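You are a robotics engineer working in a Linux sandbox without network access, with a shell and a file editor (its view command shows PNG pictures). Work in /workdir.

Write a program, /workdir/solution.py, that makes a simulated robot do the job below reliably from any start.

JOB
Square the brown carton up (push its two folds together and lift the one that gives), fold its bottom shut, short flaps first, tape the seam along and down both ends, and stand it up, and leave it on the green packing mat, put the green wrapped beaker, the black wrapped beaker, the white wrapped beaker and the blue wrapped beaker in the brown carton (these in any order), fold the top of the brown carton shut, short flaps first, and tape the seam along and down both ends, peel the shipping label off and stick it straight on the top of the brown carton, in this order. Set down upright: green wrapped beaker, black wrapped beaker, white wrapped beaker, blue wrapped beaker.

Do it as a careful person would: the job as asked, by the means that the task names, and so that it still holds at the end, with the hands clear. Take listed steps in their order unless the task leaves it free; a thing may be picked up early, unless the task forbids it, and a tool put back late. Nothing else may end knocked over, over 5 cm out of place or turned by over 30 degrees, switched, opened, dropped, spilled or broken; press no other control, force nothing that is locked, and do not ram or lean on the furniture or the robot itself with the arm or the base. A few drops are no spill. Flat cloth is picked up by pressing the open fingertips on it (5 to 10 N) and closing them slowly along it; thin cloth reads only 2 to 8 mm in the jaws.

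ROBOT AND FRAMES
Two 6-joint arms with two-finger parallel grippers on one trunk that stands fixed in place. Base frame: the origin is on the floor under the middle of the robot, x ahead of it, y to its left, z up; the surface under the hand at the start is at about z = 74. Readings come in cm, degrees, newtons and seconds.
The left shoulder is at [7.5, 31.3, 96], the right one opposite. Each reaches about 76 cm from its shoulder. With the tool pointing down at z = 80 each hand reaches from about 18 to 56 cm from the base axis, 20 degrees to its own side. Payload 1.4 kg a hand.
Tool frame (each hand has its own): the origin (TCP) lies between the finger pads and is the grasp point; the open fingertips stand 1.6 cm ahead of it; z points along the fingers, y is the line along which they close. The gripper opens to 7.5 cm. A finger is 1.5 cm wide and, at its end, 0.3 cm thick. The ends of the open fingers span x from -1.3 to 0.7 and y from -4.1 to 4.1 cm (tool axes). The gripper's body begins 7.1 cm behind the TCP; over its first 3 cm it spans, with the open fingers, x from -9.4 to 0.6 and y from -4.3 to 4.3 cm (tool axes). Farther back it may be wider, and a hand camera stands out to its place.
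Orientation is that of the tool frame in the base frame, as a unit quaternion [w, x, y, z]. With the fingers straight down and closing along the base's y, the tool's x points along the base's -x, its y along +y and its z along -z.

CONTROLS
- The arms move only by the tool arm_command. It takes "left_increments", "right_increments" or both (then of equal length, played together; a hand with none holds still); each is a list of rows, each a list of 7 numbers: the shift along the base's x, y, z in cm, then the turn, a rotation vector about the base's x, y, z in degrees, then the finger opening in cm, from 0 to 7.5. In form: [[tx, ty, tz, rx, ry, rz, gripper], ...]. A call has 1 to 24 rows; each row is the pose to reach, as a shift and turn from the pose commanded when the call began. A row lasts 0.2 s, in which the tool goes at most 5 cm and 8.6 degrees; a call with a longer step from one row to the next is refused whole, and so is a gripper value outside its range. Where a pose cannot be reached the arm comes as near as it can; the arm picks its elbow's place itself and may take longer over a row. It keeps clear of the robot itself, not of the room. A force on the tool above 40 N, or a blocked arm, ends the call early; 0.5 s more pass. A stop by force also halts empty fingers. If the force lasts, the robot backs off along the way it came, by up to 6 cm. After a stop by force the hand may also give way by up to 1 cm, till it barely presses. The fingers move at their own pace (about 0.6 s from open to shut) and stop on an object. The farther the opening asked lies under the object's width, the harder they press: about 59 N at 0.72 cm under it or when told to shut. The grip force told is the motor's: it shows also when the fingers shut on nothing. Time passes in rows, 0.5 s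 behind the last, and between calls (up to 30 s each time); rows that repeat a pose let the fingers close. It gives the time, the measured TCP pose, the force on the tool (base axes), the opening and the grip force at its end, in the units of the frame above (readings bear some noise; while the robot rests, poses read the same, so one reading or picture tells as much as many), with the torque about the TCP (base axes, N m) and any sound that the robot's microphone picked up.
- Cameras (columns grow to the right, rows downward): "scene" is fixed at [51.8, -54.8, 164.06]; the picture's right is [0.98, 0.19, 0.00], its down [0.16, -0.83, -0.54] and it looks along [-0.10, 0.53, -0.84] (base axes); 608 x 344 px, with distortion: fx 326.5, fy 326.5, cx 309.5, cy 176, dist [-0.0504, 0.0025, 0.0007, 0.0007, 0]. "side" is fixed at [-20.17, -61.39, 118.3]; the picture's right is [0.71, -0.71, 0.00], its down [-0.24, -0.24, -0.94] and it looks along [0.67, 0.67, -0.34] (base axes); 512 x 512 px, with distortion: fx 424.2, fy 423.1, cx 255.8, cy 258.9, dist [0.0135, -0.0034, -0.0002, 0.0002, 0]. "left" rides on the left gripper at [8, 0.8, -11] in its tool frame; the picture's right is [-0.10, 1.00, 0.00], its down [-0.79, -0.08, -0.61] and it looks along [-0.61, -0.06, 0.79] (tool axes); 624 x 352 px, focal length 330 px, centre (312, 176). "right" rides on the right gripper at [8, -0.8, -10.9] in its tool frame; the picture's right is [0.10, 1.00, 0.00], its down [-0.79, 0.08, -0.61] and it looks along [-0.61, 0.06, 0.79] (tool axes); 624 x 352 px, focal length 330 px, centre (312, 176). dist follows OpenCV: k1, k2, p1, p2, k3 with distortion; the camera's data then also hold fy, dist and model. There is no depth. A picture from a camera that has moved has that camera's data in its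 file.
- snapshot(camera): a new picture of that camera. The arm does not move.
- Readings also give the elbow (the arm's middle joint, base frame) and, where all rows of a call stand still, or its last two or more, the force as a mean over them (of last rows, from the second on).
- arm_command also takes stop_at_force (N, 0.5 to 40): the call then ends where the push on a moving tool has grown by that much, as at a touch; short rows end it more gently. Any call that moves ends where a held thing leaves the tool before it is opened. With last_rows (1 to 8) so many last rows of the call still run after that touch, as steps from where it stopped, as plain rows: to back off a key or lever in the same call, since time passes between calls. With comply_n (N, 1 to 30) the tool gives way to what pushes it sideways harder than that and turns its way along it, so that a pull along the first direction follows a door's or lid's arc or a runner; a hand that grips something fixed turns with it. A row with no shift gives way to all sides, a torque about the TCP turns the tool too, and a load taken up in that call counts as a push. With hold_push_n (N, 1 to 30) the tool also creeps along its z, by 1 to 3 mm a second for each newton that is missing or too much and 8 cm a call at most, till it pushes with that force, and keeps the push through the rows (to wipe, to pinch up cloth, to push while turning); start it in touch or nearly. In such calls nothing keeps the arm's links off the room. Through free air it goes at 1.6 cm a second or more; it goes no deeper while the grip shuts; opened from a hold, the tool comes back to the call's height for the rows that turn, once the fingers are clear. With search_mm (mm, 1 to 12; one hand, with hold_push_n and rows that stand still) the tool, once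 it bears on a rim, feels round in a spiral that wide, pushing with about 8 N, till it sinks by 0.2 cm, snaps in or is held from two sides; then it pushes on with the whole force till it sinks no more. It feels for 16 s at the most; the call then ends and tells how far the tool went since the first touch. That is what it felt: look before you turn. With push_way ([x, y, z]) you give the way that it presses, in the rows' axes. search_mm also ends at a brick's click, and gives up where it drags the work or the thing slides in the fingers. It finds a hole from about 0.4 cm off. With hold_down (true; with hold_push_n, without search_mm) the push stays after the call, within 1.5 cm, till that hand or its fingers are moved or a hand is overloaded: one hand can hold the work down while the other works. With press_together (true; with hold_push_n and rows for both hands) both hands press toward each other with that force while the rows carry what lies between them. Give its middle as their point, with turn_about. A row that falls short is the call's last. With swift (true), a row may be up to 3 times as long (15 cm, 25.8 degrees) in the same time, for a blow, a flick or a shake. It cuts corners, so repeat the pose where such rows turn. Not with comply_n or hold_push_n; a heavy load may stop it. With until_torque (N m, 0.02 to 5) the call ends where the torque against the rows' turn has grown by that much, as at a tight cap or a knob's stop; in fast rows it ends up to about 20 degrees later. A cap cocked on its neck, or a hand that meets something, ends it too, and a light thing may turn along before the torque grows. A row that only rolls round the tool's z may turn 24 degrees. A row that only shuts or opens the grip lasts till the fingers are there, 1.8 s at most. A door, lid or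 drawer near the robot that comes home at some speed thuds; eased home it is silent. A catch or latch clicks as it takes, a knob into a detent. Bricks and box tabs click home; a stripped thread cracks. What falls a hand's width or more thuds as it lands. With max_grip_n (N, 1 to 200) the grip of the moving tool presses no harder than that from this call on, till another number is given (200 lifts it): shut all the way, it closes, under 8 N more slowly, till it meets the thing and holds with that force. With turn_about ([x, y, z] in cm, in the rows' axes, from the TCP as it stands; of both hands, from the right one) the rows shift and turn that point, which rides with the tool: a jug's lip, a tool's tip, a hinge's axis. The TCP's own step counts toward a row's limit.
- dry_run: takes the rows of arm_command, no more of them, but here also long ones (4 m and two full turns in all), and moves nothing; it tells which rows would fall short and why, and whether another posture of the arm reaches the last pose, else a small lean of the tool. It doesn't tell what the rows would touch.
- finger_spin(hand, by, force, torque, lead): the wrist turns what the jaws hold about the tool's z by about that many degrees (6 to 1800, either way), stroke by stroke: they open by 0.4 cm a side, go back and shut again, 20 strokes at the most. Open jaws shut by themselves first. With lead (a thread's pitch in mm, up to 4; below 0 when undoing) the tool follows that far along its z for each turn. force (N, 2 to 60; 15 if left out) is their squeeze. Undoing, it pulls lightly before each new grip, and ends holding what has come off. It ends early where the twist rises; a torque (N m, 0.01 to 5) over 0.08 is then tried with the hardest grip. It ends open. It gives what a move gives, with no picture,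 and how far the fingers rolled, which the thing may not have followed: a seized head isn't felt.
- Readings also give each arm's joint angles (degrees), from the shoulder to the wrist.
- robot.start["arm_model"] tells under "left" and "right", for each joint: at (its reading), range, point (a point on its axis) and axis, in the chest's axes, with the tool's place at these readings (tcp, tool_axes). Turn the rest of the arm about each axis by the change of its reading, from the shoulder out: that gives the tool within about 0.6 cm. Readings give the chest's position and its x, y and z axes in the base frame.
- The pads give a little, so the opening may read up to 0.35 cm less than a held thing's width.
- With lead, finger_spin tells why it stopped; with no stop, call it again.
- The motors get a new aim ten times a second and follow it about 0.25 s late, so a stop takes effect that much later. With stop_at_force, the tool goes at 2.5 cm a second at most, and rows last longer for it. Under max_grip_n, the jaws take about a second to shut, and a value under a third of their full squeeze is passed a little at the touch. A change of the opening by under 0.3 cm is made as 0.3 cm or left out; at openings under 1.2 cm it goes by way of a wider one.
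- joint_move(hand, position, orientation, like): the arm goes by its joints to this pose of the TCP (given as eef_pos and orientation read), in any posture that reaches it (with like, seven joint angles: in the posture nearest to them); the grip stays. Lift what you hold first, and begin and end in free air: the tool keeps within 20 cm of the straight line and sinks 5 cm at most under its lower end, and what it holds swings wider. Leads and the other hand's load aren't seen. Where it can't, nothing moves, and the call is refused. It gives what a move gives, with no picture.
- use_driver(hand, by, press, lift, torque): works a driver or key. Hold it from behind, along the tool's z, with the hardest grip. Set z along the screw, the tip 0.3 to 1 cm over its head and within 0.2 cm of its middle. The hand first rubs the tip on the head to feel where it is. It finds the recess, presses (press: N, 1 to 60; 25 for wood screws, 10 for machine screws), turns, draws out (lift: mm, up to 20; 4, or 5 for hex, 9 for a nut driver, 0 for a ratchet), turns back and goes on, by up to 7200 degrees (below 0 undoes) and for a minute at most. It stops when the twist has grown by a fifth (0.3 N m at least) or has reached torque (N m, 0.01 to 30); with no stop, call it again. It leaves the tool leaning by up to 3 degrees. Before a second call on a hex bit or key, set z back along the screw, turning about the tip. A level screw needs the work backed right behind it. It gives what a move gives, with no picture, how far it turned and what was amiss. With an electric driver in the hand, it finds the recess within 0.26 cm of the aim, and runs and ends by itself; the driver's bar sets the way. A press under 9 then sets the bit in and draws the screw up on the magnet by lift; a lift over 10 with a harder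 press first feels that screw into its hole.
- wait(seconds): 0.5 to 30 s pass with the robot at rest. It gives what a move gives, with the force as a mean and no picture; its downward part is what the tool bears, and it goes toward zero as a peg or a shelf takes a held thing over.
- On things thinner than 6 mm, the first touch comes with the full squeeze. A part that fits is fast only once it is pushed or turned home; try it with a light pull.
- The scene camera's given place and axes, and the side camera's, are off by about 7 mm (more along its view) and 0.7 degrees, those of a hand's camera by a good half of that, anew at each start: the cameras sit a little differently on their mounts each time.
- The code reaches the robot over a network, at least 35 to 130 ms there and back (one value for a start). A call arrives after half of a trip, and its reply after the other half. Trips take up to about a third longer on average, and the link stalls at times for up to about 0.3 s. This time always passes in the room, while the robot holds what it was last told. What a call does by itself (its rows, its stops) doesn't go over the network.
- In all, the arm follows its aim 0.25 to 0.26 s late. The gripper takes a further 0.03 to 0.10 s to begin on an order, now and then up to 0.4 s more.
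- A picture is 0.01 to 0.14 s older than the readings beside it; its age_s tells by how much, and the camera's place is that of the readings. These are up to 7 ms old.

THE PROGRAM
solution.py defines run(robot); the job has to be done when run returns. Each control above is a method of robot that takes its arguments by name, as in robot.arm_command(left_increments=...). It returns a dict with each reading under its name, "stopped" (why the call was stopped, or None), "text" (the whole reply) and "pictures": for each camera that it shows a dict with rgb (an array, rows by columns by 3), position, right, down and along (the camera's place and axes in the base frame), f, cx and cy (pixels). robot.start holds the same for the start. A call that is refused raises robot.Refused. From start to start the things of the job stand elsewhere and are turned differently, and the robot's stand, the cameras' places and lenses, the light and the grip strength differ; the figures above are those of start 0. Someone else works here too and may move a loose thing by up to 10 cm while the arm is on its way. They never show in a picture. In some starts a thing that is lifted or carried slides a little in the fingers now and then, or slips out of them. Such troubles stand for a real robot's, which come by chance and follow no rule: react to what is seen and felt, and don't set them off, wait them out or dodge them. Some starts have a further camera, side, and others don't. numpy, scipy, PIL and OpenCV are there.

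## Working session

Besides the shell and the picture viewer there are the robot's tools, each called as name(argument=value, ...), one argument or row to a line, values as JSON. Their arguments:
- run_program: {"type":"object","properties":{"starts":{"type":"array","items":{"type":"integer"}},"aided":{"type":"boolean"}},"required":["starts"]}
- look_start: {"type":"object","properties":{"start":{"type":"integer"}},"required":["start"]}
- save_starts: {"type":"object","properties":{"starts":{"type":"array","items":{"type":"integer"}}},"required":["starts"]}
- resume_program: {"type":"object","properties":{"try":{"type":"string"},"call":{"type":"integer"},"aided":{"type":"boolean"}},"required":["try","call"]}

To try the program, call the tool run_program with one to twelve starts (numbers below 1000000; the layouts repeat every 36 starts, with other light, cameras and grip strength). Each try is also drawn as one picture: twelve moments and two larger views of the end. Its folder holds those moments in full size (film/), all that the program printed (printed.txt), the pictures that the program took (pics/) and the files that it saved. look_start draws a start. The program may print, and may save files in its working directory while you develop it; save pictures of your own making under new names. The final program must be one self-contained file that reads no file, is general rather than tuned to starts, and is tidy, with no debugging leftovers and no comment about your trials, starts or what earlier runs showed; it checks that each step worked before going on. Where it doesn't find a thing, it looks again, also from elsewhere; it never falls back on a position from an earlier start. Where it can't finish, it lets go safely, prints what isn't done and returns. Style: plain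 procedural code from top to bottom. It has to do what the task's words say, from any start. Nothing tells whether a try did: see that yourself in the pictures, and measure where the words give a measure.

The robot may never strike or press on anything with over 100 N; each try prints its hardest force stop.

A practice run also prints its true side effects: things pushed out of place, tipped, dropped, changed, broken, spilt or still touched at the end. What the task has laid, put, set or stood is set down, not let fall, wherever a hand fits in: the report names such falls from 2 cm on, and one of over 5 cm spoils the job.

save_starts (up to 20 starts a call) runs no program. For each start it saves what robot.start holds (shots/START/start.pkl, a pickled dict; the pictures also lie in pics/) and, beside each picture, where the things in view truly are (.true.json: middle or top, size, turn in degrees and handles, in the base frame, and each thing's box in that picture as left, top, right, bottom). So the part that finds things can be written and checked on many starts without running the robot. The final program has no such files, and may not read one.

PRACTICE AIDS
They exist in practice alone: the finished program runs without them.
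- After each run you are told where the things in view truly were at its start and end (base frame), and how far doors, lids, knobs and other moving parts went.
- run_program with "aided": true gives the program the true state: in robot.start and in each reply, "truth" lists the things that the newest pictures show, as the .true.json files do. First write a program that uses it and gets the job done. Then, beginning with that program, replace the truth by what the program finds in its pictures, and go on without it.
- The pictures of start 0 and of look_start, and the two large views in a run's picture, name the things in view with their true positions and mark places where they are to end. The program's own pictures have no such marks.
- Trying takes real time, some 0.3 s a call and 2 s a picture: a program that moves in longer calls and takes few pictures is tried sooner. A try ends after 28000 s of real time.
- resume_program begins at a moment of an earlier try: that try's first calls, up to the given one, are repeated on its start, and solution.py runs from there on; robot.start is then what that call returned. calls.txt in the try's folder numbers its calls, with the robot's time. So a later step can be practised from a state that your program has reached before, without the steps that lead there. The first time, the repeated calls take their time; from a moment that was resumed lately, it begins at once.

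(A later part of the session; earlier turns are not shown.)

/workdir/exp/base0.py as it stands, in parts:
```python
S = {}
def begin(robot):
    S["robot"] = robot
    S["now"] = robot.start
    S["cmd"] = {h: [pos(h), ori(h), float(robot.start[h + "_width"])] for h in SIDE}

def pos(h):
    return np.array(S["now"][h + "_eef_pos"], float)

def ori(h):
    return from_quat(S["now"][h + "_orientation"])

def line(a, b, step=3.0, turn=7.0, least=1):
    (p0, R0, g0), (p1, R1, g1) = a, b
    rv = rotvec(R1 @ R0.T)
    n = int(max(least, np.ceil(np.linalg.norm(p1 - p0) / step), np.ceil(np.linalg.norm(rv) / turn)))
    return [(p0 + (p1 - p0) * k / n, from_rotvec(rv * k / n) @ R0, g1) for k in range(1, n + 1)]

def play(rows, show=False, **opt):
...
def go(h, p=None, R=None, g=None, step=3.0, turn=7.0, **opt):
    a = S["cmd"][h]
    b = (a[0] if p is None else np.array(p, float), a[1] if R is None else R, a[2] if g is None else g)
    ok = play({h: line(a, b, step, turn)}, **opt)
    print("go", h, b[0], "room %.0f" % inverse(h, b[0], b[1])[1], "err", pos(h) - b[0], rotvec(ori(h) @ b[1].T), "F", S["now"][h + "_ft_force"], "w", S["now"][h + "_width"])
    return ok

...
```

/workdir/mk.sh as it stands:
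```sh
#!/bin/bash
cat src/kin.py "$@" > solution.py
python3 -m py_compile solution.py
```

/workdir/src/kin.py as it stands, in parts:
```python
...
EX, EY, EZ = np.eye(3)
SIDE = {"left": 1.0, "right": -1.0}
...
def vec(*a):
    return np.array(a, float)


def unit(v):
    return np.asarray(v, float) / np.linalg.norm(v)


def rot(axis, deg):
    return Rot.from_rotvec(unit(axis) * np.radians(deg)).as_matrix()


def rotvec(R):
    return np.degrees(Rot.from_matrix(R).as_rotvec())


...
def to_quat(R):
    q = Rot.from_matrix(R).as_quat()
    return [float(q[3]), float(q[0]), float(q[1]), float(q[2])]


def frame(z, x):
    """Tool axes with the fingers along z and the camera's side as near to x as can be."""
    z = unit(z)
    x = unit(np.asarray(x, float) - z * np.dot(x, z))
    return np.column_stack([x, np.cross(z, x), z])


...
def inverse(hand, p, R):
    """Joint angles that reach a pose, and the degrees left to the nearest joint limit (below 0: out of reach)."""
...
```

```bash
cd /workdir; ls runs/003_start0 runs/003_start0/*/ | head -80; head -c 1500 runs/003_start0/printed.txt; grep -n -i "short\|reach" runs/003_start0/printed.txt; head -30 runs/003_start0/calls.txt | cut -c1-250
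cat > mont.py <<'E'
import sys,cv2,numpy as np
# usage: mont.py cols scale files...   (suffix :r rotates by 180)
cols=int(sys.argv[1]);sc=float(sys.argv[2]);ims=[]
for f in sys.argv[3:]:
    r=f.endswith(':r');f=f[:-2] if r else f
    im=cv2.imread(f)
    if r: im=im[::-1,::-1].copy()
    im=cv2.resize(im,None,fx=sc,fy=sc,interpolation=cv2.INTER_CUBIC if sc>1 else cv2.INTER_AREA)
    cv2.putText(im,f.split('/')[-1][:-4],(3,14),0,0.5,(0,255,255),1)
    ims.append(im)
h=max(i.shape[0] for i in ims);w=max(i.shape[1] for i in ims)
rows=(len(ims)+cols-1)//cols
o=np.zeros((rows*h,cols*w,3),np.uint8)
for k,i in enumerate(ims): o[k//cols*h:k//cols*h+i.shape[0],k%cols*w:k%cols*w+i.shape[1]]=i
cv2.imwrite('/workdir/tmp/m.png',o)
E
```

```text
runs/003_start0:
calls.txt
film
film.png
pics
printed.txt
solution.py

runs/003_start0/film/:
00_0s.png
01_0s.png
02_6s.png
03_6s.png
04_13s.png
05_13s.png
06_20s.png
07_20s.png
08_22s.png
09_22s.png
10_24s.png
11_24s.png

runs/003_start0/pics/:
000_left.json
000_left.png
000_right.json
000_right.png
000_scene.json
000_scene.png
000_side.json
000_side.png
002_right.json
002_right.png
004_right.json
004_right.png
007_right.json
007_right.png
009_right.json
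009_right.png
011_right.json
011_right.png
014_right.json
014_right.png
016_right.json
016_right.png
018_right.json
018_right.png
020_right.json
020_right.png
023_left.json
023_left.png
025_left.json
025_left.png
026_scene.json
026_scene.png
['stopped', 'text', 'time', 'left_eef_pos', 'left_orientation', 'left_ft_force', 'left_ft_torque', 'left_width', 'left_finger_force', 'left_joint angles', 'left_elbow', 'right_eef_pos', 'right_orientation', 'right_ft_force', 'right_ft_torque', 'right_width', 'right_finger_force', 'right_joint angles', 'right_elbow', 'chest position', 'chest axes', 'truth', 'pictures', 'arm_model'] ['Refused', '__class__', '__delattr__', '__dict__', '__dir__', '__doc__', '__eq__', '__firstlineno__', '__format__', '__ge__', '__getattr__', '__getattribute__', '__getstate__', '__gt__', '__hash__', '__init__', '__init_subclass__', '__le__', '__lt__', '__module__', '__ne__', '__new__', '__reduce__', '__reduce_ex__', '__repr__', '__setattr__', '__sizeof__', '__static_attributes__', '__str__', '__subclasshook__', '__weakref__', '_answer', '_n', 'start']
time: 2.0
left_eef_pos: [24.0, 48.63, 97.83]
left_orientation: [-0.003, 0.001, 1.0, 0.006]
left_ft_force: [0.3, -0.1, -0.4]
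left_ft_torque: [-0.01, -0.01, 0.0]
left_width: 7.5
left_finger_force: 0.0
left_joint angles: [-39.3, 4.0, 0.0, 100.9, 74.9, 90.8, -39.4]
left_elbow: [9.01, 32.41, 122.29]
right_eef_pos: [39.98, -9.74, 99.98]
right_orientation: [0.378, -0.002, 0.926, 0.004]
right_ft_force: [1.0, 1.4, 0.6]
right_ft_torque: [-0.03, 0.05, -0.01]
right_width: 7.5
right_finger_force: 0.0
right_joint angles: [38.2, 1.6, 0.0, 105.8, 34.7, 115.2, 29.2]
right_elbow: [8.21, -28.29, 122.41]
right joints allow a turn about the tool's z of: [90.0, -150.0]
che34:right hand would fall short: row 1 (row 1: joint 4 at its end (1 is at the shoulder); short by 37.7 cm and 0.0 degrees; no clear posture reaches the last pose from here)
1 2.0 s arm_command
2 2.0 s snapshot
3 4.0 s arm_command
4 4.0 s snapshot
5 5.6 s arm_command
6 5.7 s snapshot
7 7.4 s arm_command
8 7.5 s snapshot
9 9.0 s arm_command
10 9.1 s snapshot
11 12.7 s arm_command
12 12.7 s snapshot
13 14.1 s arm_command
14 14.1 s snapshot
15 14.9 s arm_command
16 14.9 s snapshot
17 16.7 s arm_command
18 16.8 s snapshot
19 20.3 s arm_command
20 20.4 s snapshot
21 22.1 s arm_command
22 22.2 s snapshot
23 22.2 s snapshot
24 22.3 s dry_run
25 23.9 s wait
```

```bash
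cd /workdir; P=runs/003_start0/pics; python3 mont.py 2 1.5 $P/002_right.png:r $P/004_right.png:r $P/007_right.png:r $P/009_right.png:r $P/011_right.png:r $P/025_left.png:r
```

```text
(no output)
```

View /workdir/tmp/m.png

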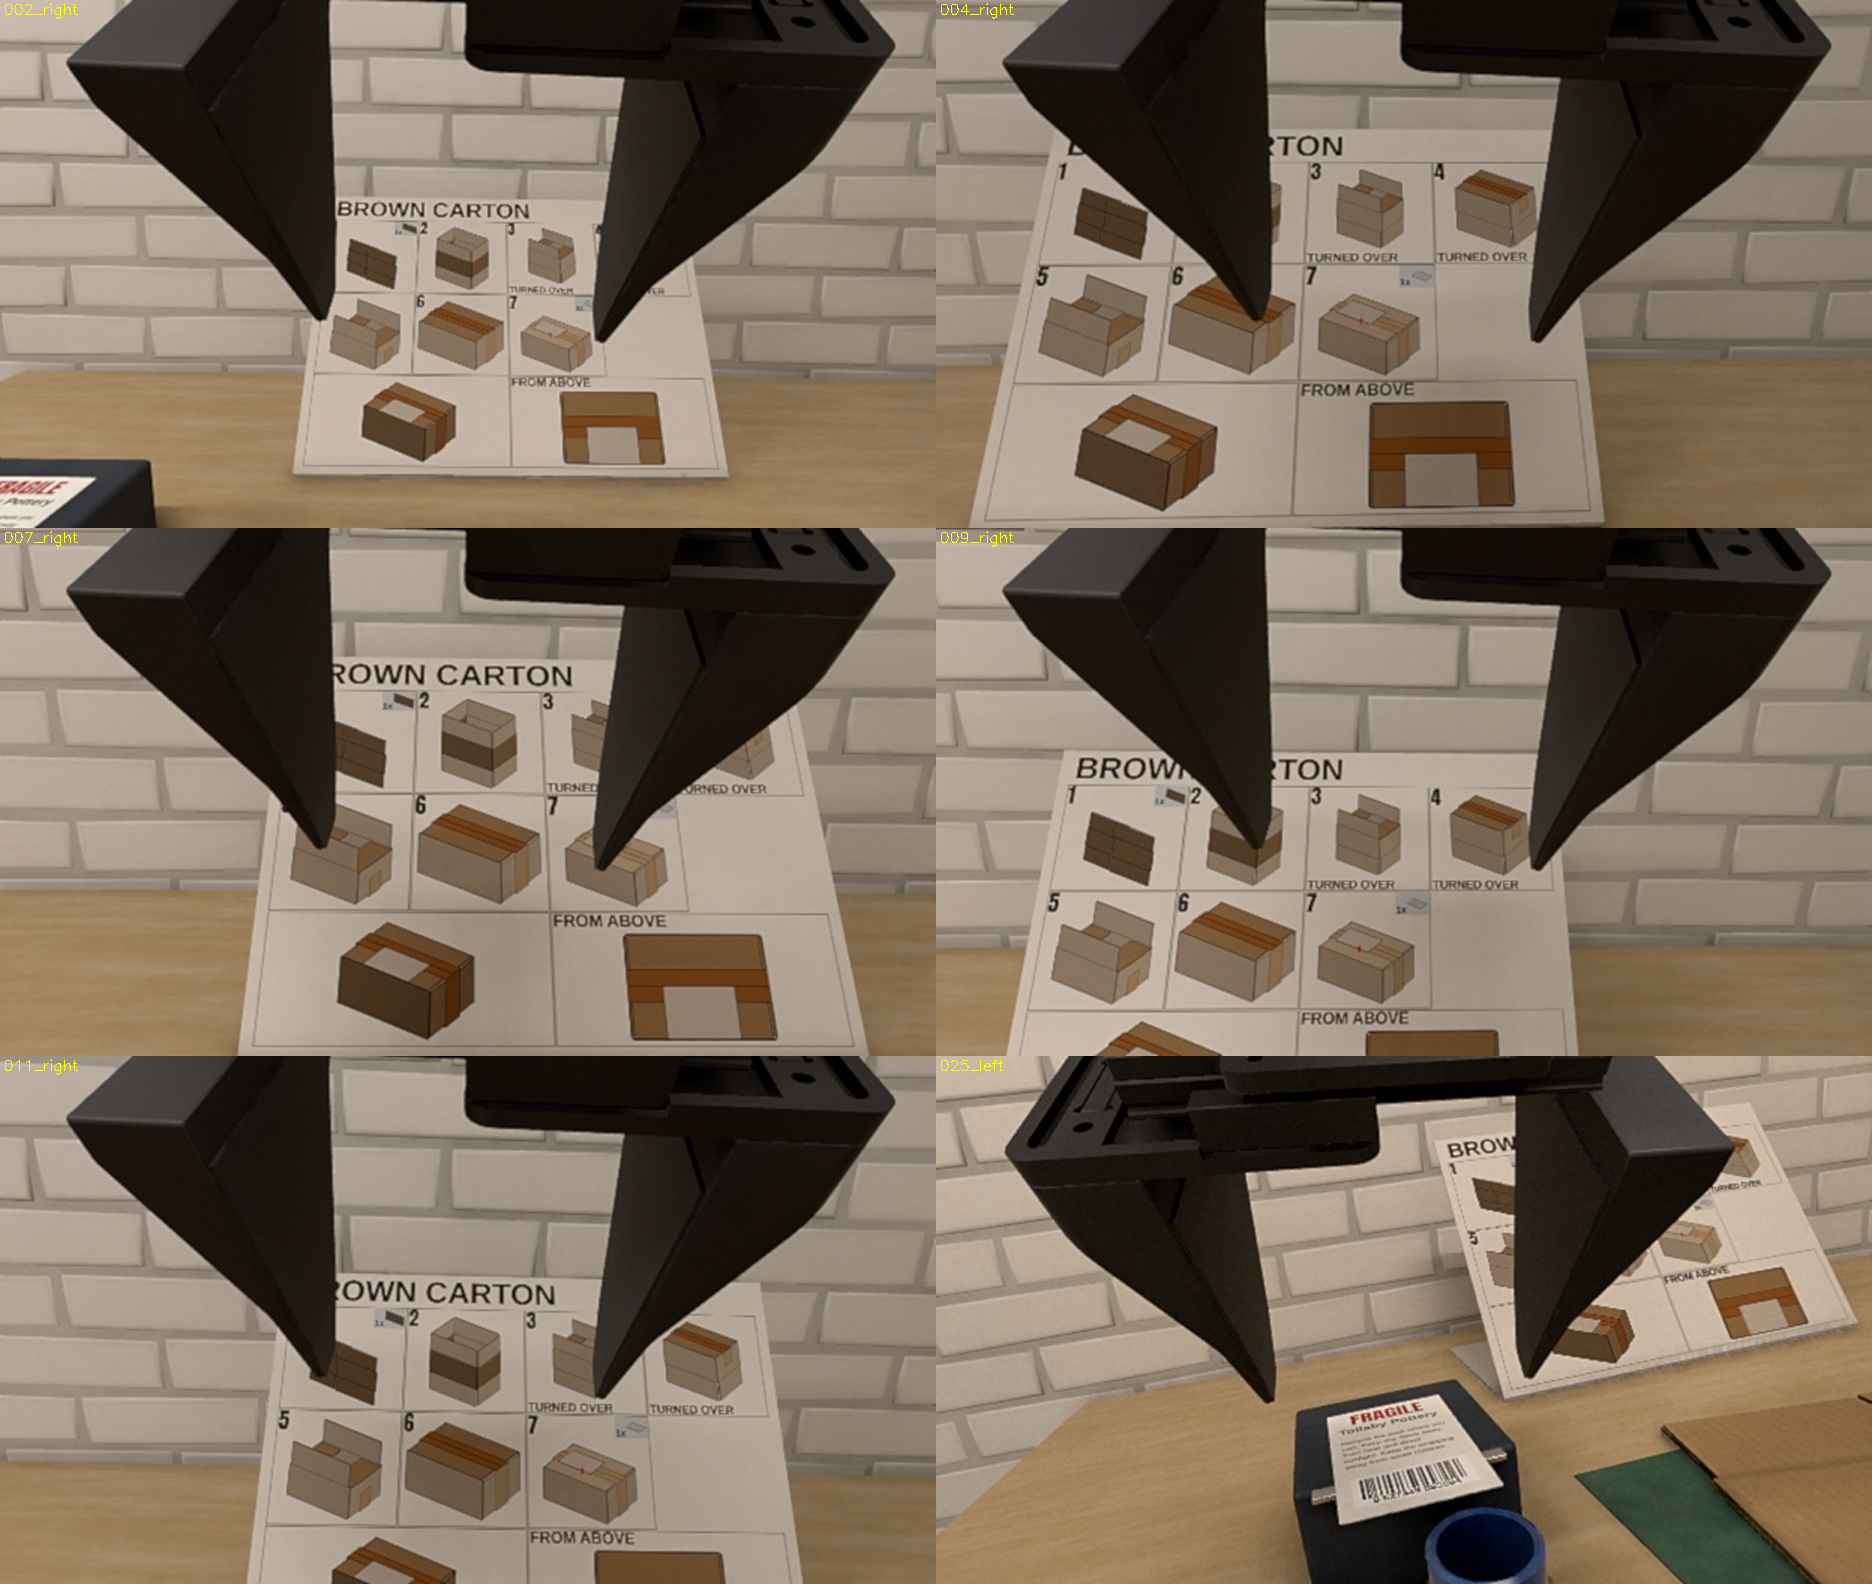

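```bash
cd /workdir; P=runs/003_start0/pics; python3 mont.py 2 1.5 $P/014_right.png:r $P/016_right.png:r $P/018_right.png:r $P/020_right.png:r
```

```text
(no output)
```

View /workdir/tmp/m.png

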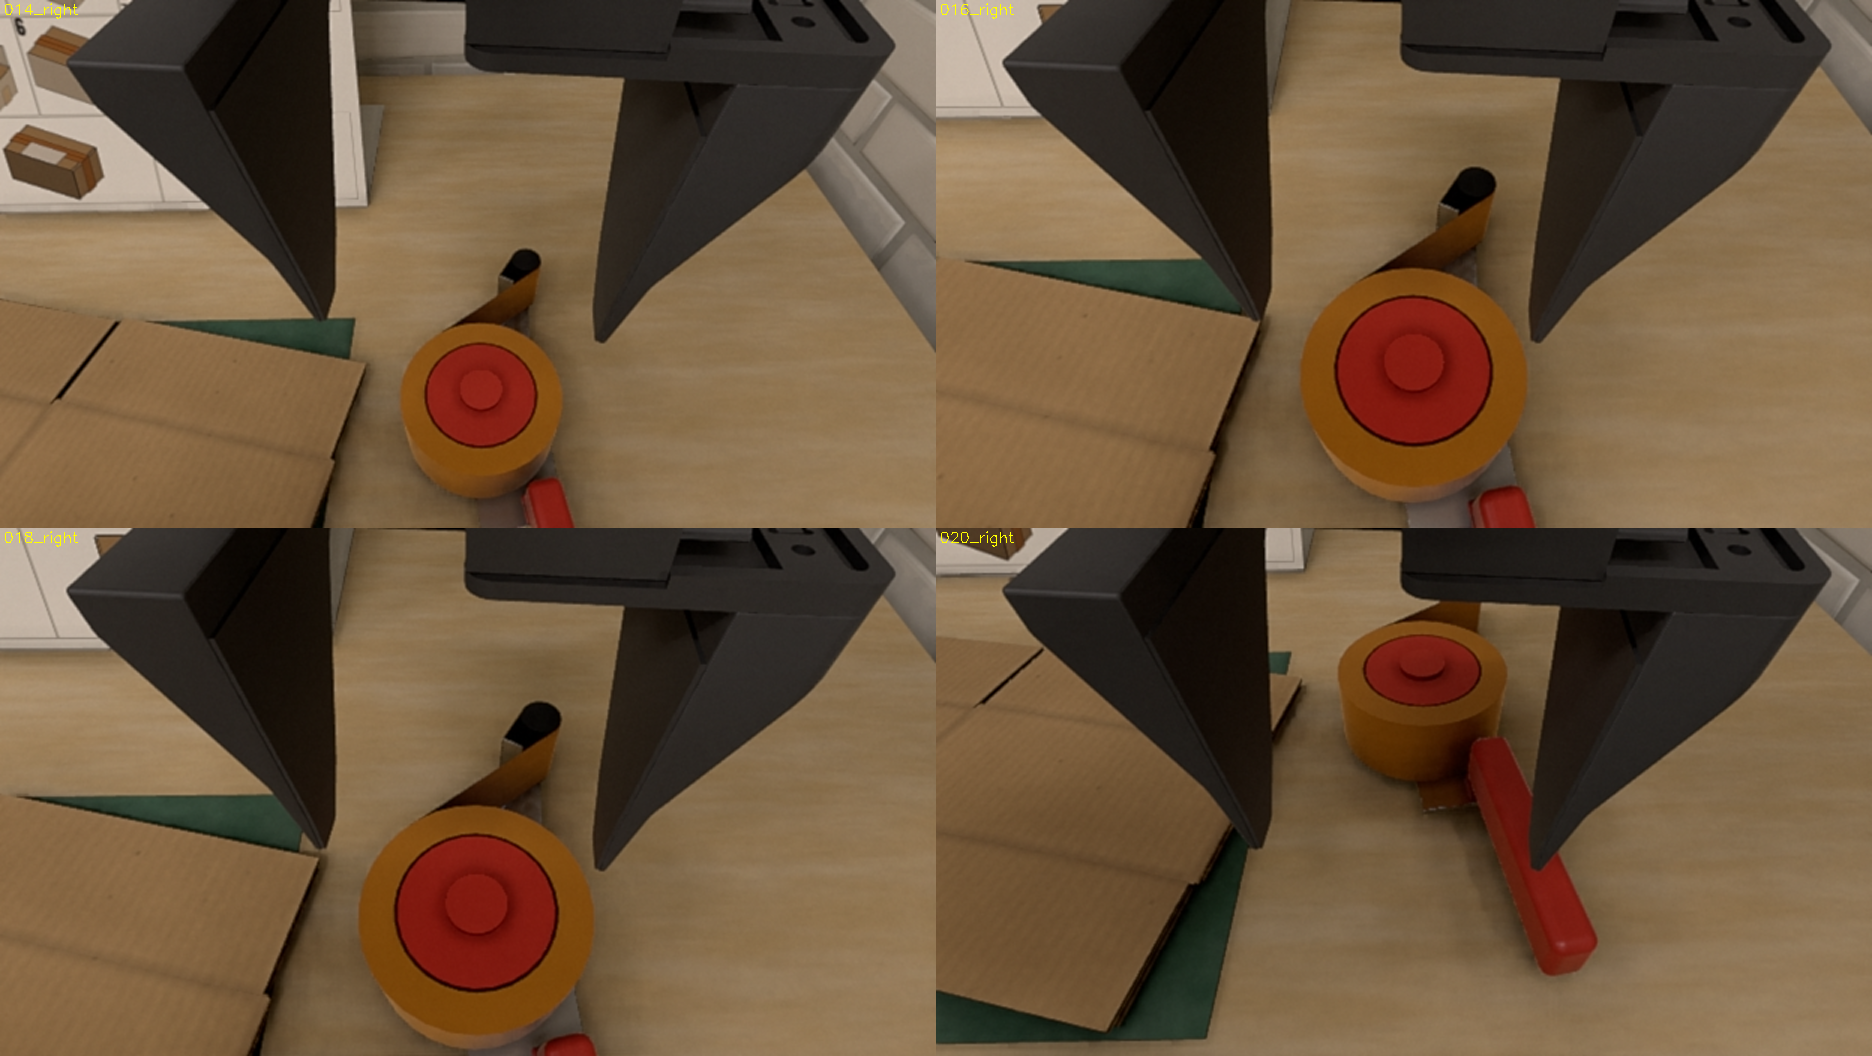

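```bash
cd /workdir; cat >> exp/base0.py <<'E'

def campose(h, cam, target, roll):
    """tool pose with the camera at cam and target in the clear part of the picture"""
    d = unit(np.array(target,float) - cam)
    # direction in tool axes
    a = np.radians(26)
    dt = vec(-np.sin(a), 0, np.cos(a))
    best=None
    B = frame(d, roll)
    R = B @ frame(dt, EX).T
    return np.array(cam,float) - R @ vec(8, 0, -11), R

def best_view(h, cam, target):
    out=[]
    for a in range(0,360,15):
        d=unit(np.array(target,float)-cam)
        x=rot(d,a)@np.cross(d,vec(0.3,1,0.1))
        p,R=campose(h,np.array(cam,float),target,x)
        q,room=inverse(h,p,R)
        if p[2]>84: out.append((room,a,p,R))
    out.sort(key=lambda o:-o[0])
    return out[0]

def jm(h,p,R):
    q,room=inverse(h,p,R)
    try:
        S["now"]=S["robot"].joint_move(hand=h,position=[float(v) for v in p],orientation=to_quat(R),like=[float(v) for v in np.insert(q,2,0)])
        S["cmd"][h][:2]=[np.array(p,float),R]
        print("jm",h,p,"room %.0f"%room,"err",pos(h)-p,rotvec(ori(h)@R.T),S["now"]["time"])
        return True
    except S["robot"].Refused as e:
        print("refused",e); return False
E
cat > exp/e1.py <<'E'
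def run(robot):
    begin(robot)
    h="right"
    go(h,(30,-40,97))
    G=vec(52,-48,77)
    for cam,t in [((40,-48,108),(44,-48,77)),((50,-48,104),(55,-48,77)),((53,-32,94),(56,-48,77)),((50,-64,96),(56,-48,77)),((35,-30,93),(40,-48,77)),((35,-66,93),(40,-48,77)),((20,-48,95),(40,-48,77)),((50,-25,84),(54,-48,77))]:
        try:
            room,a,p,R=best_view(h,cam,t)
        except Exception as e:
            print(cam,'no');continue
        print(cam,room)
        if room>2 and jm(h,p,R):
            r=robot.snapshot(camera="right")
            print([t for t in r["truth"]["things"] if "gun" in t["name"] or "tape" in t["name"]] if isinstance(r["truth"],dict) else [t for t in r["truth"] if "tape" in t["name"]])
E
./mk.sh exp/base0.py exp/e1.py
```

```text
(no output)
```

run_program(
  starts=[26],
  aided=true,
)

```text
start 26: the program ran to its end; ended at 14 s after 15 calls; force stops 0; side effects: none; picture: runs/004_start26/film.png
truly, at the start (base frame, cm): brown carton middle [33.8, -5.5, 74.4], turned -20.0 degrees; green packing mat top [37.5, -15.0, 74.2], turned -90.0 degrees; green wrapped beaker middle [31.3, 27.0, 77.6], turned -22.0 degrees; brown carton inside top [32.3, -9.7, 82.0], turned -20.0 degrees; black wrapped beaker middle [22.4, 33.2, 77.6], turned 164.0 degrees; white wrapped beaker middle [35.1, 17.0, 77.6], turned -178.0 degrees; blue wrapped beaker middle [25.0, 12.9, 77.6], turned 27.0 degrees; shipping label middle [50.8, 20.2, 81.5], turned -74.0 degrees; brown carton left bottom flap middle [27.6, -12.3, 75.0], turned to 0.0 degrees (shut 90.0, open 0.0); brown carton left wall middle [30.5, -4.3, 75.0], turned to 2.0 degrees (shut 90.0, open 0.0); brown carton front bottom flap middle [30.8, -13.8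, 74.4], turned to 0.0 degrees (shut 90.0, open 0.0); brown carton left top flap middle [33.4, 3.7, 75.0], turned to 0.0 degrees (shut 90.0, open 0.0); brown carton front top flap middle [36.8, 2.9, 74.4], turned to 0.0 degrees (shut 90.0, open 0.0); label feeder middle [53.2, 20.9, 77.7], turned -74.0 degrees; brown carton back bottom flap middle [44.9, -18.9, 75.3], turned to 0.0 degrees (shut 90.0, open 0.0); brown carton back wall middle [47.9, -10.6, 75.3], turned to 178.0 degrees (shut 90.0, open 0.0)
truly, at the end (base frame, cm): brown carton middle [33.8, -5.5, 74.4], turned -20.0 degrees; green packing mat top [37.5, -15.0, 74.2], turned -90.0 degrees; green wrapped beaker middle [31.3, 27.0, 77.6], turned -22.0 degrees; brown carton inside top [32.3, -9.7, 82.0], turned -20.0 degrees; black wrapped beaker middle [22.4, 33.2, 77.6], turned 164.0 degrees; white wrapped beaker middle [35.1, 17.0, 77.6], turned -178.0 degrees; blue wrapped beaker middle [25.0, 12.9, 77.6], turned 27.0 degrees; shipping label middle [50.8, 20.2, 81.5], turned -74.0 degrees; red tape gun middle [42.4, -51.5, 76.9], turned 1.0 degrees; label feeder middle [53.2, 20.9, 77.7], turned -74.0 degrees; brown carton back bottom flap middle [44.9, -18.9, 75.3], turned to 0.0 degrees (shut 90.0, open 0.0); brown carton right bottom flap middle [48.3, -19.7, 74.6], turned to -0.0 degrees (shut 90.0, open 0.0); brown carton left top flap middle [33.4, 3.7, 75.0], turned to 0.0 degrees (shut 90.0, open 0.0); brown carton front bottom flap middle [30.8, -13.8, 74.4], turned to 0.0 degrees (shut 90.0, open 0.0); brown carton front top flap middle [36.8, 2.9, 74.4], turned to 0.0 degrees (shut 90.0, open 0.0); brown carton left bottom flap middle [27.6, -12.3, 75.0], turned to 0.0 degrees (shut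 90.0, open 0.0)
truly, parts that move: brown carton left bottom flap turns from 90 (shut) to 0 (open) degrees: 0 at the start, 0 to 0 on the way, 0 at the end; brown carton left wall turns from 90 (shut) to 0 (open) degrees: 2 at the start, 2 to 2 on the way, 2 at the end; brown carton front bottom flap turns from 90 (shut) to 0 (open) degrees: 0 at the start, 0 to 0 on the way, 0 at the end; brown carton left top flap turns from 90 (shut) to 0 (open) degrees: 0 at the start, 0 to 0 on the way, 0 at the end; brown carton front top flap turns from 90 (shut) to 0 (open) degrees: 0 at the start, 0 to 0 on the way, 0 at the end; brown carton back bottom flap turns from 90 (shut) to 0 (open) degrees: 0 at the start, 0 to 0 on the way, 0 at the end; brown carton back wall turns from 90 (shut) to 0 (open) degrees: 178 at the start, 178 to 178 on the way, 178 at the end; brown carton back top flap turns from 90 (shut) to 0 (open) degrees: 0 at the start, 0 to 0 on the way, 0 at the end
go right [ 30. -40.  97.] room 15 err [-0.28  0.   -0.13] [-0.57 -0.   -0.12] F [-1.4, 1.2, -1.1] w 7.49
(40, -48, 108) 29.14970398572288
jm right [ 39.99 -49.61  94.49] room 29 err [-0.18  0.17  0.03] [-0.29  0.13  0.36] 4.4
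[{'name': 'red tape gun', 'centre': [42.4, -51.5, 76.9], 'size': [30.7, 12.5, 5.8], 'yaw': 1.0, 'tilt': 0, 'foot_top_z': [74.0, 79.8], 'handles': [[33.1, -53.4, 76.9]]}]
(50, -48, 104) 26.022830031143968
jm right [ 51.19 -50.    90.6 ] room 26 err [-0.12 -0.13  0.23] [-0.3   0.04 -0.41] 5.6
[{'name': 'red tape gun', 'centre': [42.4, -51.5, 76.9], 'size': [30.7, 12.5, 5.8], 'yaw': 1.0, 'tilt': 0, 'foot_top_z': [74.0, 79.8], 'handles': [[33.1, -53.4, 76.9]]}]
(53, -32, 94) 36.608769705223295
jm right [ 54.07 -42.82  85.83] room 37 err [ 0.16  0.29 -0.42] [0.69 0.06 0.11] 6.7
[{'name': 'red tape gun', 'centre': [42.4, -51.5, 76.9], 'size': [30.7, 12.5, 5.8], 'yaw': 1.0, 'tilt': 0, 'foot_top_z': [74.0, 79.8], 'handles': [[33.1, -53.4, 76.9]]}]
(50, -64, 96) 4.677234272011745
jm right [ 52.98 -53.78  87.53] room 5 err [0.03 0.12 0.39] [-0.27 -0.22 -0.05] 8.7
[{'name': 'red tape gun', 'centre': [42.4, -51.5, 76.9], 'size': [30.7, 12.5, 5.8], 'yaw': 1.0, 'tilt': 0, 'foot_top_z': [74.0, 79.8], 'handles': [[33.1, -53.4, 76.9]]}]
(35, -30, 93) 53.00657239767992
jm right [ 38.01 -41.32  86.08] room 53 err [ 0.01  0.02 -0.17] [0.59 0.57 0.29] 10.5
[{'name': 'red tape gun', 'centre': [42.4, -51.5, 76.9], 'size': [30.7, 12.5, 5.8], 'yaw': 1.0, 'tilt': 0, 'foot_top_z': [74.0, 79.8], 'handles': [[33.1, -53.4, 76.9]]}]
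(35, -66, 93) 2.165797699936064
jm right [ 38.2  -54.73  86.09] room 2 err [-0.1   0.05  0.22] [-0.55  0.25 -0.15] 12.4
[{'name': 'red tape gun', 'centre': [42.4, -51.5, 76.9], 'size': [30.7, 12.5, 5.8], 'yaw': 1.0, 'tilt': 0, 'foot_top_z': [74.0, 79.8], 'handles': [[33.1, -53.4, 76.9]]}]
(20, -48, 95) 52.016503878765946
jm right [ 31.54 -48.02  87.8 ] room 52 err [ 0.01 -0.02 -0.19] [0.51 0.45 0.41] 13.7
[{'name': 'red tape gun', 'centre': [42.4, -51.5, 76.9], 'size': [30.7, 12.5, 5.8], 'yaw': 1.0, 'tilt': 0, 'foot_top_z': [74.0, 79.8], 'handles': [[33.1, -53.4, 76.9]]}]
(50, -25, 84) no
```

```bash
cd /workdir; P=runs/004_start26/pics; ls $P | grep right.png; python3 mont.py 2 1.4 $(ls $P/*right.png | tail -n +2 | sed 's/$/:r/')
```

```text
000_right.png
003_right.png
006_right.png
008_right.png
010_right.png
012_right.png
015_right.png
017_right.png
```

View /workdir/tmp/m.png

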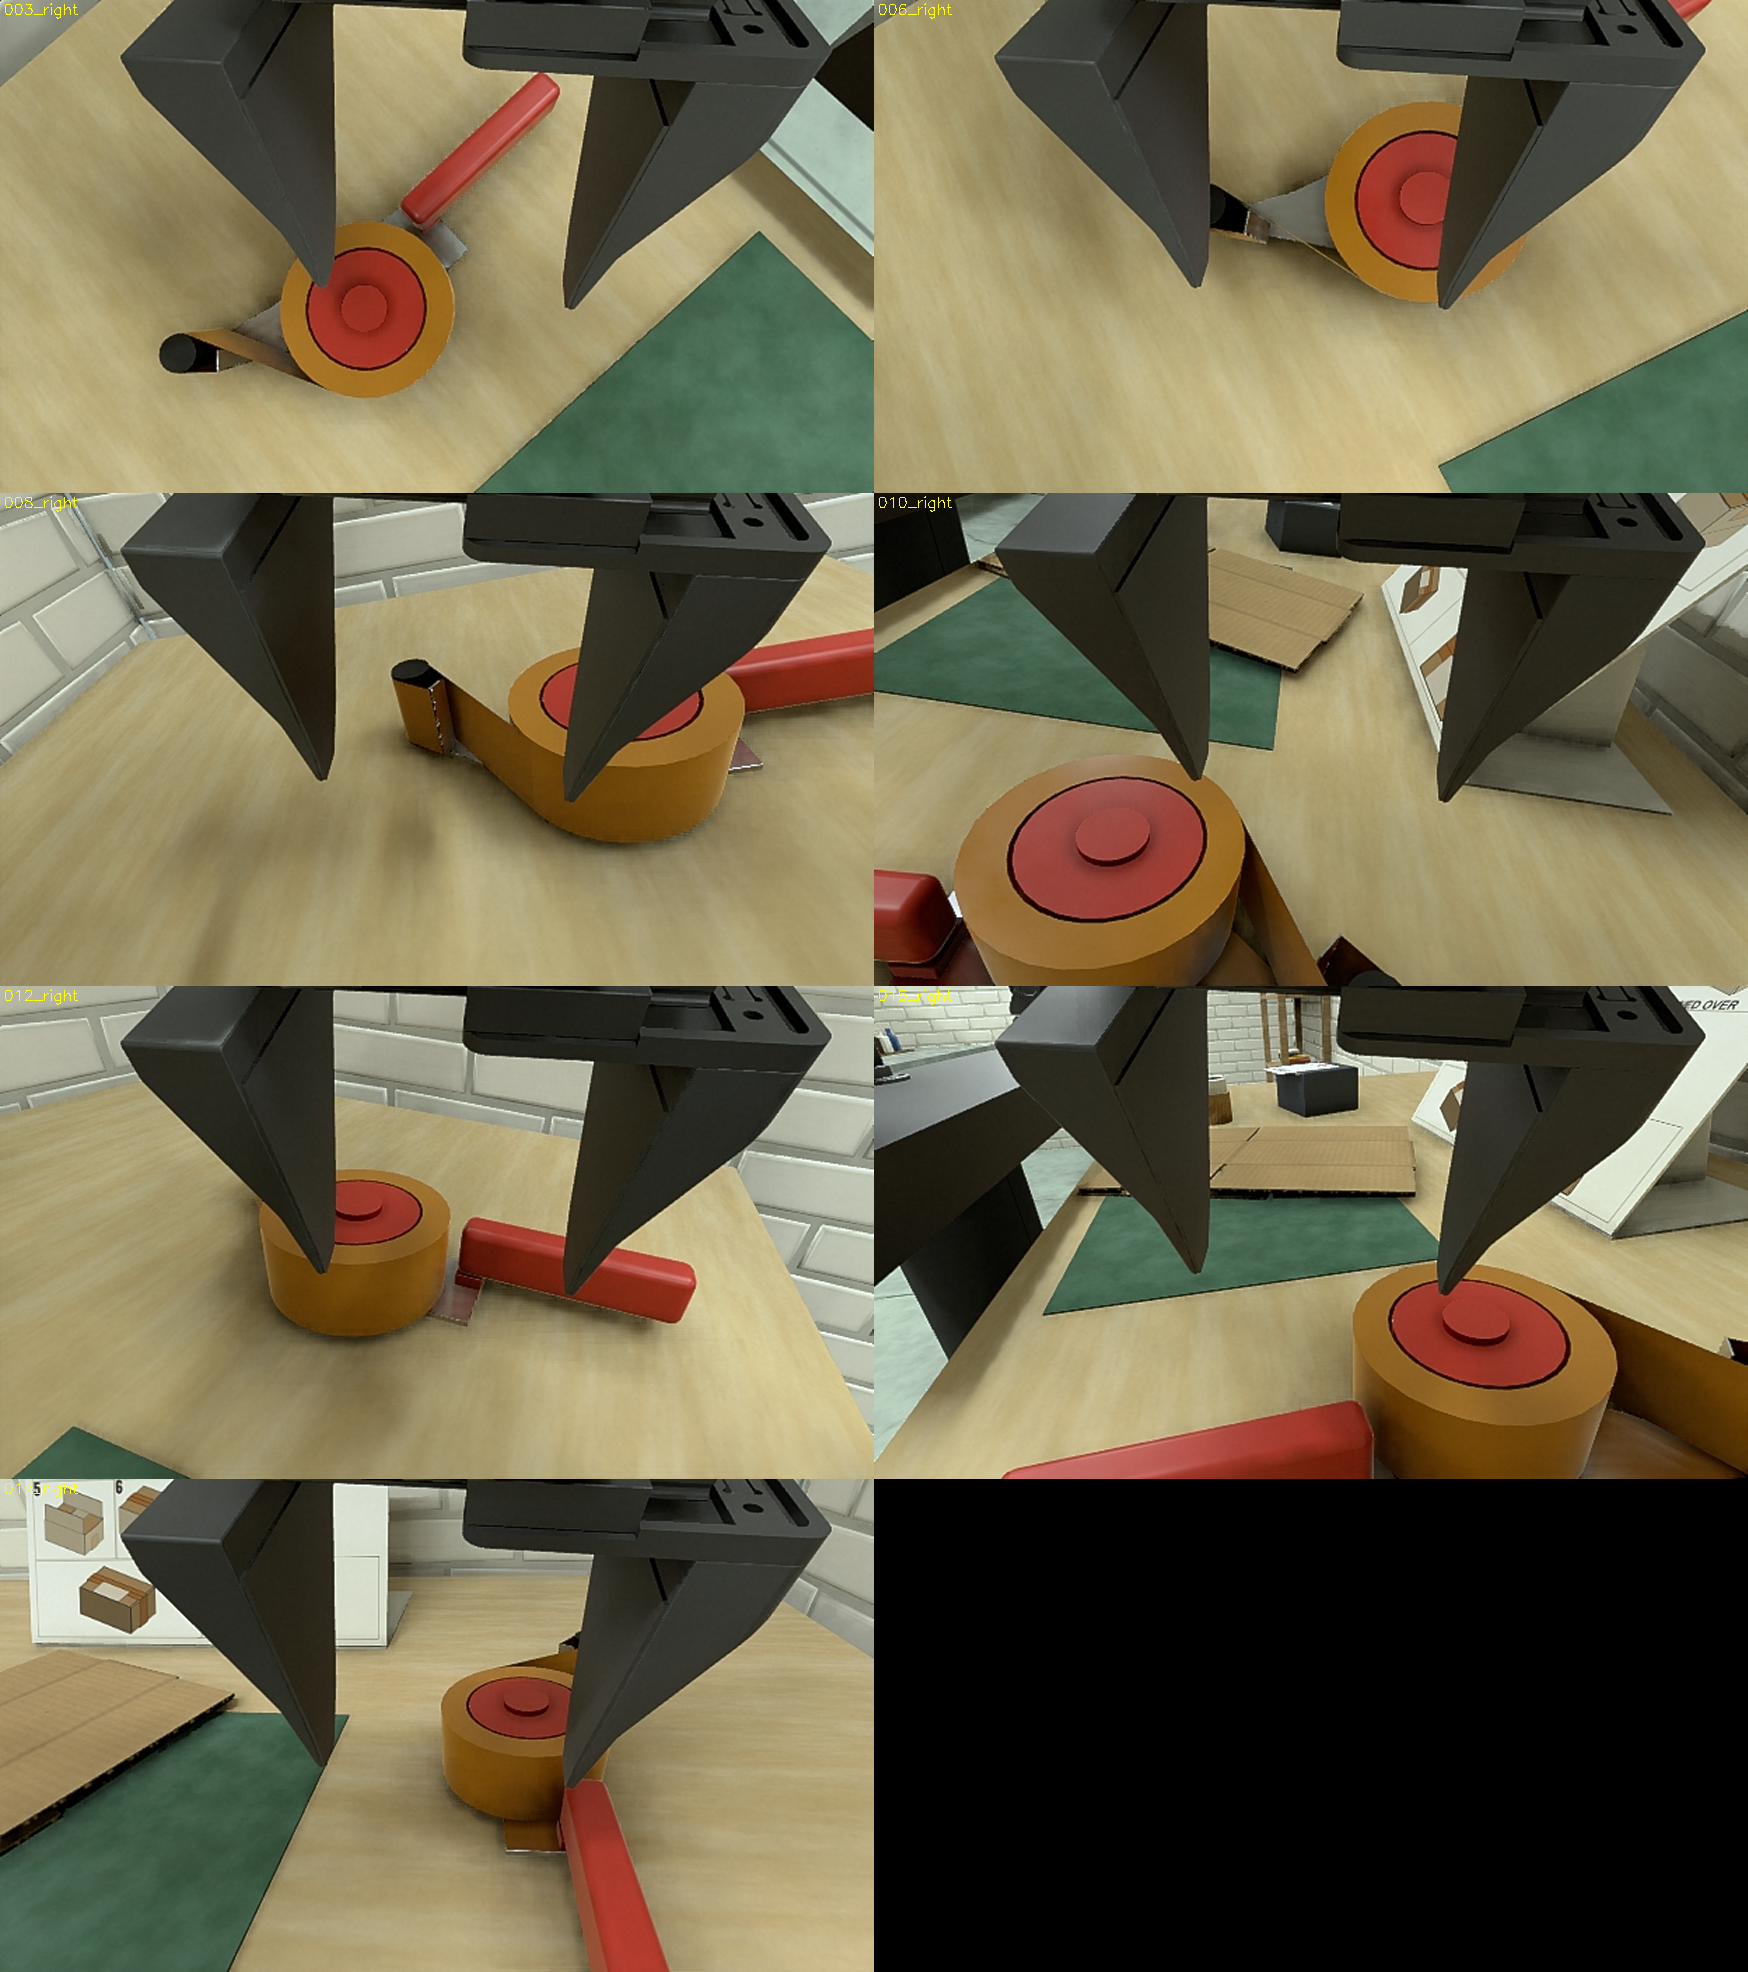

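```bash
cd /workdir; cat >> exp/base0.py <<'E'

def truth(r=None):
    r = r or S["now"]
    t = r.get("truth", [])
    t = t["things"] if isinstance(t, dict) else t
    return {x["name"].replace("brown carton ", ""): x for x in t}

def snap(c):
    r = S["robot"].snapshot(camera=c)
    S["now"] = dict(S["now"]); S["now"]["truth"] = r.get("truth", [])
    return r["pictures"][c]

def rep(tag=""):
    T = truth()
    c = T.get("brown carton", {})
    print("  T", tag, "t=%.1f" % S["now"]["time"], c.get("centre"), c.get("yaw"), c.get("tilt"), " ".join("%s=%.0f" % ("".join(w[0] for w in n.split()[:2]), x["now"]) for n, x in sorted(T.items()) if "now" in x))

def st(tag=""):
    print("  S", tag, " | ".join("%s p%s e%s F%s w%.1f" % (h[0], pos(h), pos(h) - S["cmd"][h][0], S["now"][h + "_ft_force"], S["now"][h + "_width"]) for h in SIDE))

def go2(L, R_, step=3.0, turn=7.0, least=1, **opt):
    tg = {}
    for h, b in (("left", L), ("right", R_)):
        if b is None: continue
        a = S["cmd"][h]
        tg[h] = tuple(a[i] if i >= len(b) or b[i] is None else b[i] for i in range(3))
        room = inverse(h, tg[h][0], tg[h][1])[1]
        if room < 3: print("LOW ROOM", h, room, inverse(h, tg[h][0], tg[h][1])[0])
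    n = max(len(line(S["cmd"][h], b, step, turn, least)) for h, b in tg.items())
    return play({h: line(S["cmd"][h], b, step, turn, n) for h, b in tg.items()}, **opt)

def wait(s):
    S["now"] = S["robot"].wait(seconds=s)

def tilted(d, t, cam):
    d = unit(d)
    return frame(-EZ * np.cos(np.radians(t)) + d * np.sin(np.radians(t)), cam)
E
cat > exp/e2.py <<'E'
def run(robot):
    begin(robot)
    T=truth(); c=T["brown carton"]; C=np.array(c["centre"]); C[2]=74.2
    X=rot(EZ,c["yaw"])@EX; Zc=np.cross(EZ,X)
    RL=tilted(X,38,-Zc); RR=tilted(-X,38,-Zc)
    def tcp(tip,R): return tip-1.6*R[:,2]
    fl=C-11.2*X; fr=C+26.2*X
    go2((tcp(fl-2.5*X+12*EZ,RL),RL,0),(tcp(fr+2.5*X+12*EZ,RR),RR,0)); st()
    go2((tcp(fl-2.5*X+2*EZ,RL),),(tcp(fr+2.5*X+2*EZ,RR),)); st()
    for k in range(5):
        go2((S["cmd"]["left"][0]-0.6*EZ,),(S["cmd"]["right"][0]-0.6*EZ,)); st("down")
    snap("scene");snap("side");snap("left");snap("right")
    for k in range(4):
        go2((S["cmd"]["left"][0]+0.7*X,),(S["cmd"]["right"][0]-0.9*X,)); st("in");rep()
    snap("scene");snap("side");snap("left");snap("right")
    for th in [10,20,30,40,50,60,70,80,90,100,110]:
        a=np.radians(th)
        tip=C+11*X+15*(X*np.cos(a)+EZ*np.sin(a))-1.2*X-EZ*min(1.5,0.5+th/30)
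        go2(None,(tcp(tip,RR),),step=1.5); st(th);rep()
        if th in (30,60,90): snap("scene");snap("side")
    snap("scene");snap("side")
    wait(2);rep()
    for k in range(5):
        go2(None,(S["cmd"]["right"][0]+3*X,),step=1.5); st();rep()
    wait(3);rep()
    wait(10);rep()
    snap("scene");snap("side");rep()
    print(S["now"]["truth"])
E
./mk.sh exp/base0.py exp/e2.py
```

```text
(no output)
```

run_program(
  starts=[1],
  aided=true,
)

```text
start 1: the program ran to its end; ended at 47 s after 48 calls; force stops 0; side effects: none; picture: runs/005_start1/film.png
truly, at the start (base frame, cm): brown carton middle [45.6, -1.2, 74.4], turned -87.0 degrees; green packing mat top [42.5, -5.0, 74.2], turned -90.0 degrees; green wrapped beaker middle [39.5, 22.9, 77.6], turned 113.0 degrees; brown carton inside top [41.1, -1.4, 82.0], turned -87.0 degrees; black wrapped beaker middle [30.7, 34.4, 77.6], turned -84.0 degrees; white wrapped beaker middle [49.7, 40.9, 77.6], turned -169.0 degrees; blue wrapped beaker middle [38.9, 33.4, 77.6], turned 131.0 degrees; shipping label middle [60.2, 26.6, 81.5], turned -99.0 degrees; brown carton left bottom flap middle [37.0, 2.0, 75.0], turned to 0.0 degrees (shut 90.0, open 0.0); brown carton front bottom flap middle [36.7, -1.6, 74.4], turned to 0.0 degrees (shut 90.0, open 0.0); brown carton left wall middle [45.4, 2.3, 75.0], turned to 2.0 degrees (shut 90.0, open 0.0); brown carton back bottom flap middle [37.4, -16.5, 75.3], turned to 0.0 degrees (shut 90.0, open 0.0); brown carton back wall middle [46.3, -16.1, 75.3], turned to 178.0 degrees (shut 90.0, open 0.0); brown carton left top flap middle [53.9, 2.7, 75.0], turned to 0.0 degrees (shut 90.0, open 0.0); brown carton front top flap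 middle [54.5, -0.8, 74.4], turned to 0.0 degrees (shut 90.0, open 0.0); brown carton right wall middle [46.5, -19.7, 74.6], turned to 2.0 degrees (shut 90.0, open 0.0)
truly, at the end (base frame, cm): brown carton middle [45.4, 0.1, 74.4], turned -88.0 degrees; green packing mat top [42.5, -5.0, 74.2], turned -90.0 degrees; green wrapped beaker middle [39.5, 22.9, 77.6], turned 113.0 degrees; brown carton inside top [41.0, -0.1, 82.0], turned -88.0 degrees; black wrapped beaker middle [30.7, 34.4, 77.6], turned -84.0 degrees; white wrapped beaker middle [49.7, 40.9, 77.6], turned -169.0 degrees; blue wrapped beaker middle [38.9, 33.4, 77.6], turned 131.0 degrees; shipping label middle [60.2, 26.6, 81.5], turned -99.0 degrees; brown carton left wall middle [45.3, 3.6, 75.0], turned to 2.0 degrees (shut 90.0, open 0.0); brown carton left top flap middle [53.8, 3.9, 75.0], turned to 0.0 degrees (shut 90.0, open 0.0); brown carton left bottom flap middle [36.8, 3.3, 75.0], turned to 0.0 degrees (shut 90.0, open 0.0); brown carton right wall middle [46.2, -18.4, 74.6], turned to 2.0 degrees (shut 90.0, open 0.0); brown carton back wall middle [46.0, -14.9, 75.3], turned to 178.0 degrees (shut 90.0, open 0.0); brown carton front top flap middle [54.3, 0.4, 74.4], turned to 0.0 degrees (shut 90.0, open 0.0); brown carton front bottom flap middle [36.6, -0.3, 74.4], turned to 0.0 degrees (shut 90.0, open 0.0); brown carton right bottom flap middle [37.7, -18.7, 74.6], turned to -0.0 degrees (shut 90.0, open 0.0)
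truly, parts that move: brown carton left bottom flap turns from 90 (shut) to 0 (open) degrees: 0 at the start, 0 to 0 on the way, 0 at the end; brown carton front bottom flap turns from 90 (shut) to 0 (open) degrees: 0 at the start, 0 to 0 on the way, 0 at the end; brown carton left wall turns from 90 (shut) to 0 (open) degrees: 2 at the start, 2 to 2 on the way, 2 at the end; brown carton back bottom flap turns from 90 (shut) to 0 (open) degrees: 0 at the start, 0 to 0.1 on the way, 0.1 at the end; brown carton back wall turns from 90 (shut) to 0 (open) degrees: 178 at the start, 178 to 178 on the way, 178 at the end; brown carton left top flap turns from 90 (shut) to 0 (open) degrees: 0 at the start, 0 to 0 on the way, 0 at the end; brown carton front top flap turns from 90 (shut) to 0 (open) degrees: 0 at the start, 0 to 0 on the way, 0 at the end; brown carton right wall turns from 90 (shut) to 0 (open) degrees: 2 at the start, 2 to 2 on the way, 2 at the end
mat', 'top': [42.5, -5.0, 74.2], 'size': [42.0, 29.0], 'yaw': -90.0}, {'name': 'green wrapped beaker', 'centre': [39.5, 22.9, 77.6], 'size': [5.3, 5.3, 7.2], 'yaw': 113.0, 'tilt': 0, 'foot_top_z': [74.0, 81.2]}, {'name': 'brown carton inside', 'top': [41.0, -0.1, 82.0], 'size': [20.8, 13.8], 'yaw': -88.0}, {'name': 'black wrapped beaker', 'centre': [30.7, 34.4, 77.6], 'size': [5.3, 5.3, 7.2], 'yaw': -84.0, 'tilt': 0, 'foot_top_z': [74.0, 81.2]}, {'name': 'white wrapped beaker', 'centre': [49.7, 40.9, 77.6], 'size': [5.3, 5.3, 7.2], 'yaw': -169.0, 'tilt': 0, 'foot_top_z': [74.0, 81.2]}, {'name': 'blue wrapped beaker', 'centre': [38.9, 33.4, 77.6], 'size': [5.3, 5.3, 7.2], 'yaw': 131.0, 'tilt': 0, 'foot_top_z': [74.0, 81.2]}, {'name': 'shipping label', 'centre': [60.2, 26.6, 81.5], 'size': [7.6, 11.4, 0.0], 'yaw':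 -99.0, 'tilt': 0, 'foot_top_z': [81.4, 81.6]}, {'name': 'brown carton left wall', 'centre': [45.3, 3.6, 75.0], 'moves': 'turns', 'axis': [-1.0, -0.04, 0.0], 'pivot': [45.6, -3.9, 75.1], 'now': 2.0, 'shut_open': [90.0, 0.0]}, {'name': 'brown carton left top flap', 'centre': [53.8, 3.9, 75.0], 'handles': [[56.8, 4.0, 75.0]], 'moves': 'turns', 'axis': [-0.04, 1.0, -0.03], 'pivot': [50.0, 3.8, 75.0], 'now': 0.0, 'shut_open': [90.0, 0.0]}, {'name': 'brown carton left bottom flap', 'centre': [36.8, 3.3, 75.0], 'handles': [[33.9, 0.7, 75.1]], 'moves': 'turns', 'axis': [0.04, -1.0, 0.03], 'pivot': [40.6, 3.4, 75.0], 'now': 0.0, 'shut_open': [90.0, 0.0]}, {'name': 'brown carton right wall', 'centre': [46.2, -18.4, 74.6], 'moves': 'turns', 'axis': [-1.0, -0.04, 0.0], 'pivot': [45.9, -10.9, 74.5], 'now': 2.0, 'shut_open': [90.0, 0.0]}, {'name': 'brown carton back wall', 'centre': [46.0, -14.9, 75.3], 'moves': 'turns', 'axis': [-1.0, -0.04, 0.0], 'pivot': [46.4, -25.9, 75.1], 'now': 178.0, 'shut_open': [90.0, 0.0]}, {'name': 'brown carton front top flap', 'centre': [54.3, 0.4, 74.4], 'handles': [[57.3, 0.5, 74.4]], 'moves': 'turns', 'axis': [0.04, -1.0, 0.0], 'pivot': [50.5, 0.3, 74.4], 'now': 0.0, 'shut_open': [90.0, 0.0]}, {'name': 'brown carton front bottom flap', 'centre': [36.6, -0.3, 74.4], 'handles': [[33.5, 3.2, 74.4]], 'moves': 'turns', 'axis': [-0.04, 1.0, 0.0], 'pivot': [40.4, -0.1, 74.4], 'now': 0.0, 'shut_open': [90.0, 0.0]}, {'name': 'brown carton right bottom flap', 'centre': [37.7, -18.7, 74.6], 'handles': [[34.6, -16.5, 74.6]], 'moves': 'turns', 'axis': [-0.04, 1.0, -0.03], 'pivot': [41.5, -18.6, 74.6], 'now': -0.0, 'shut_open': [90.0, 0.0]}]
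```

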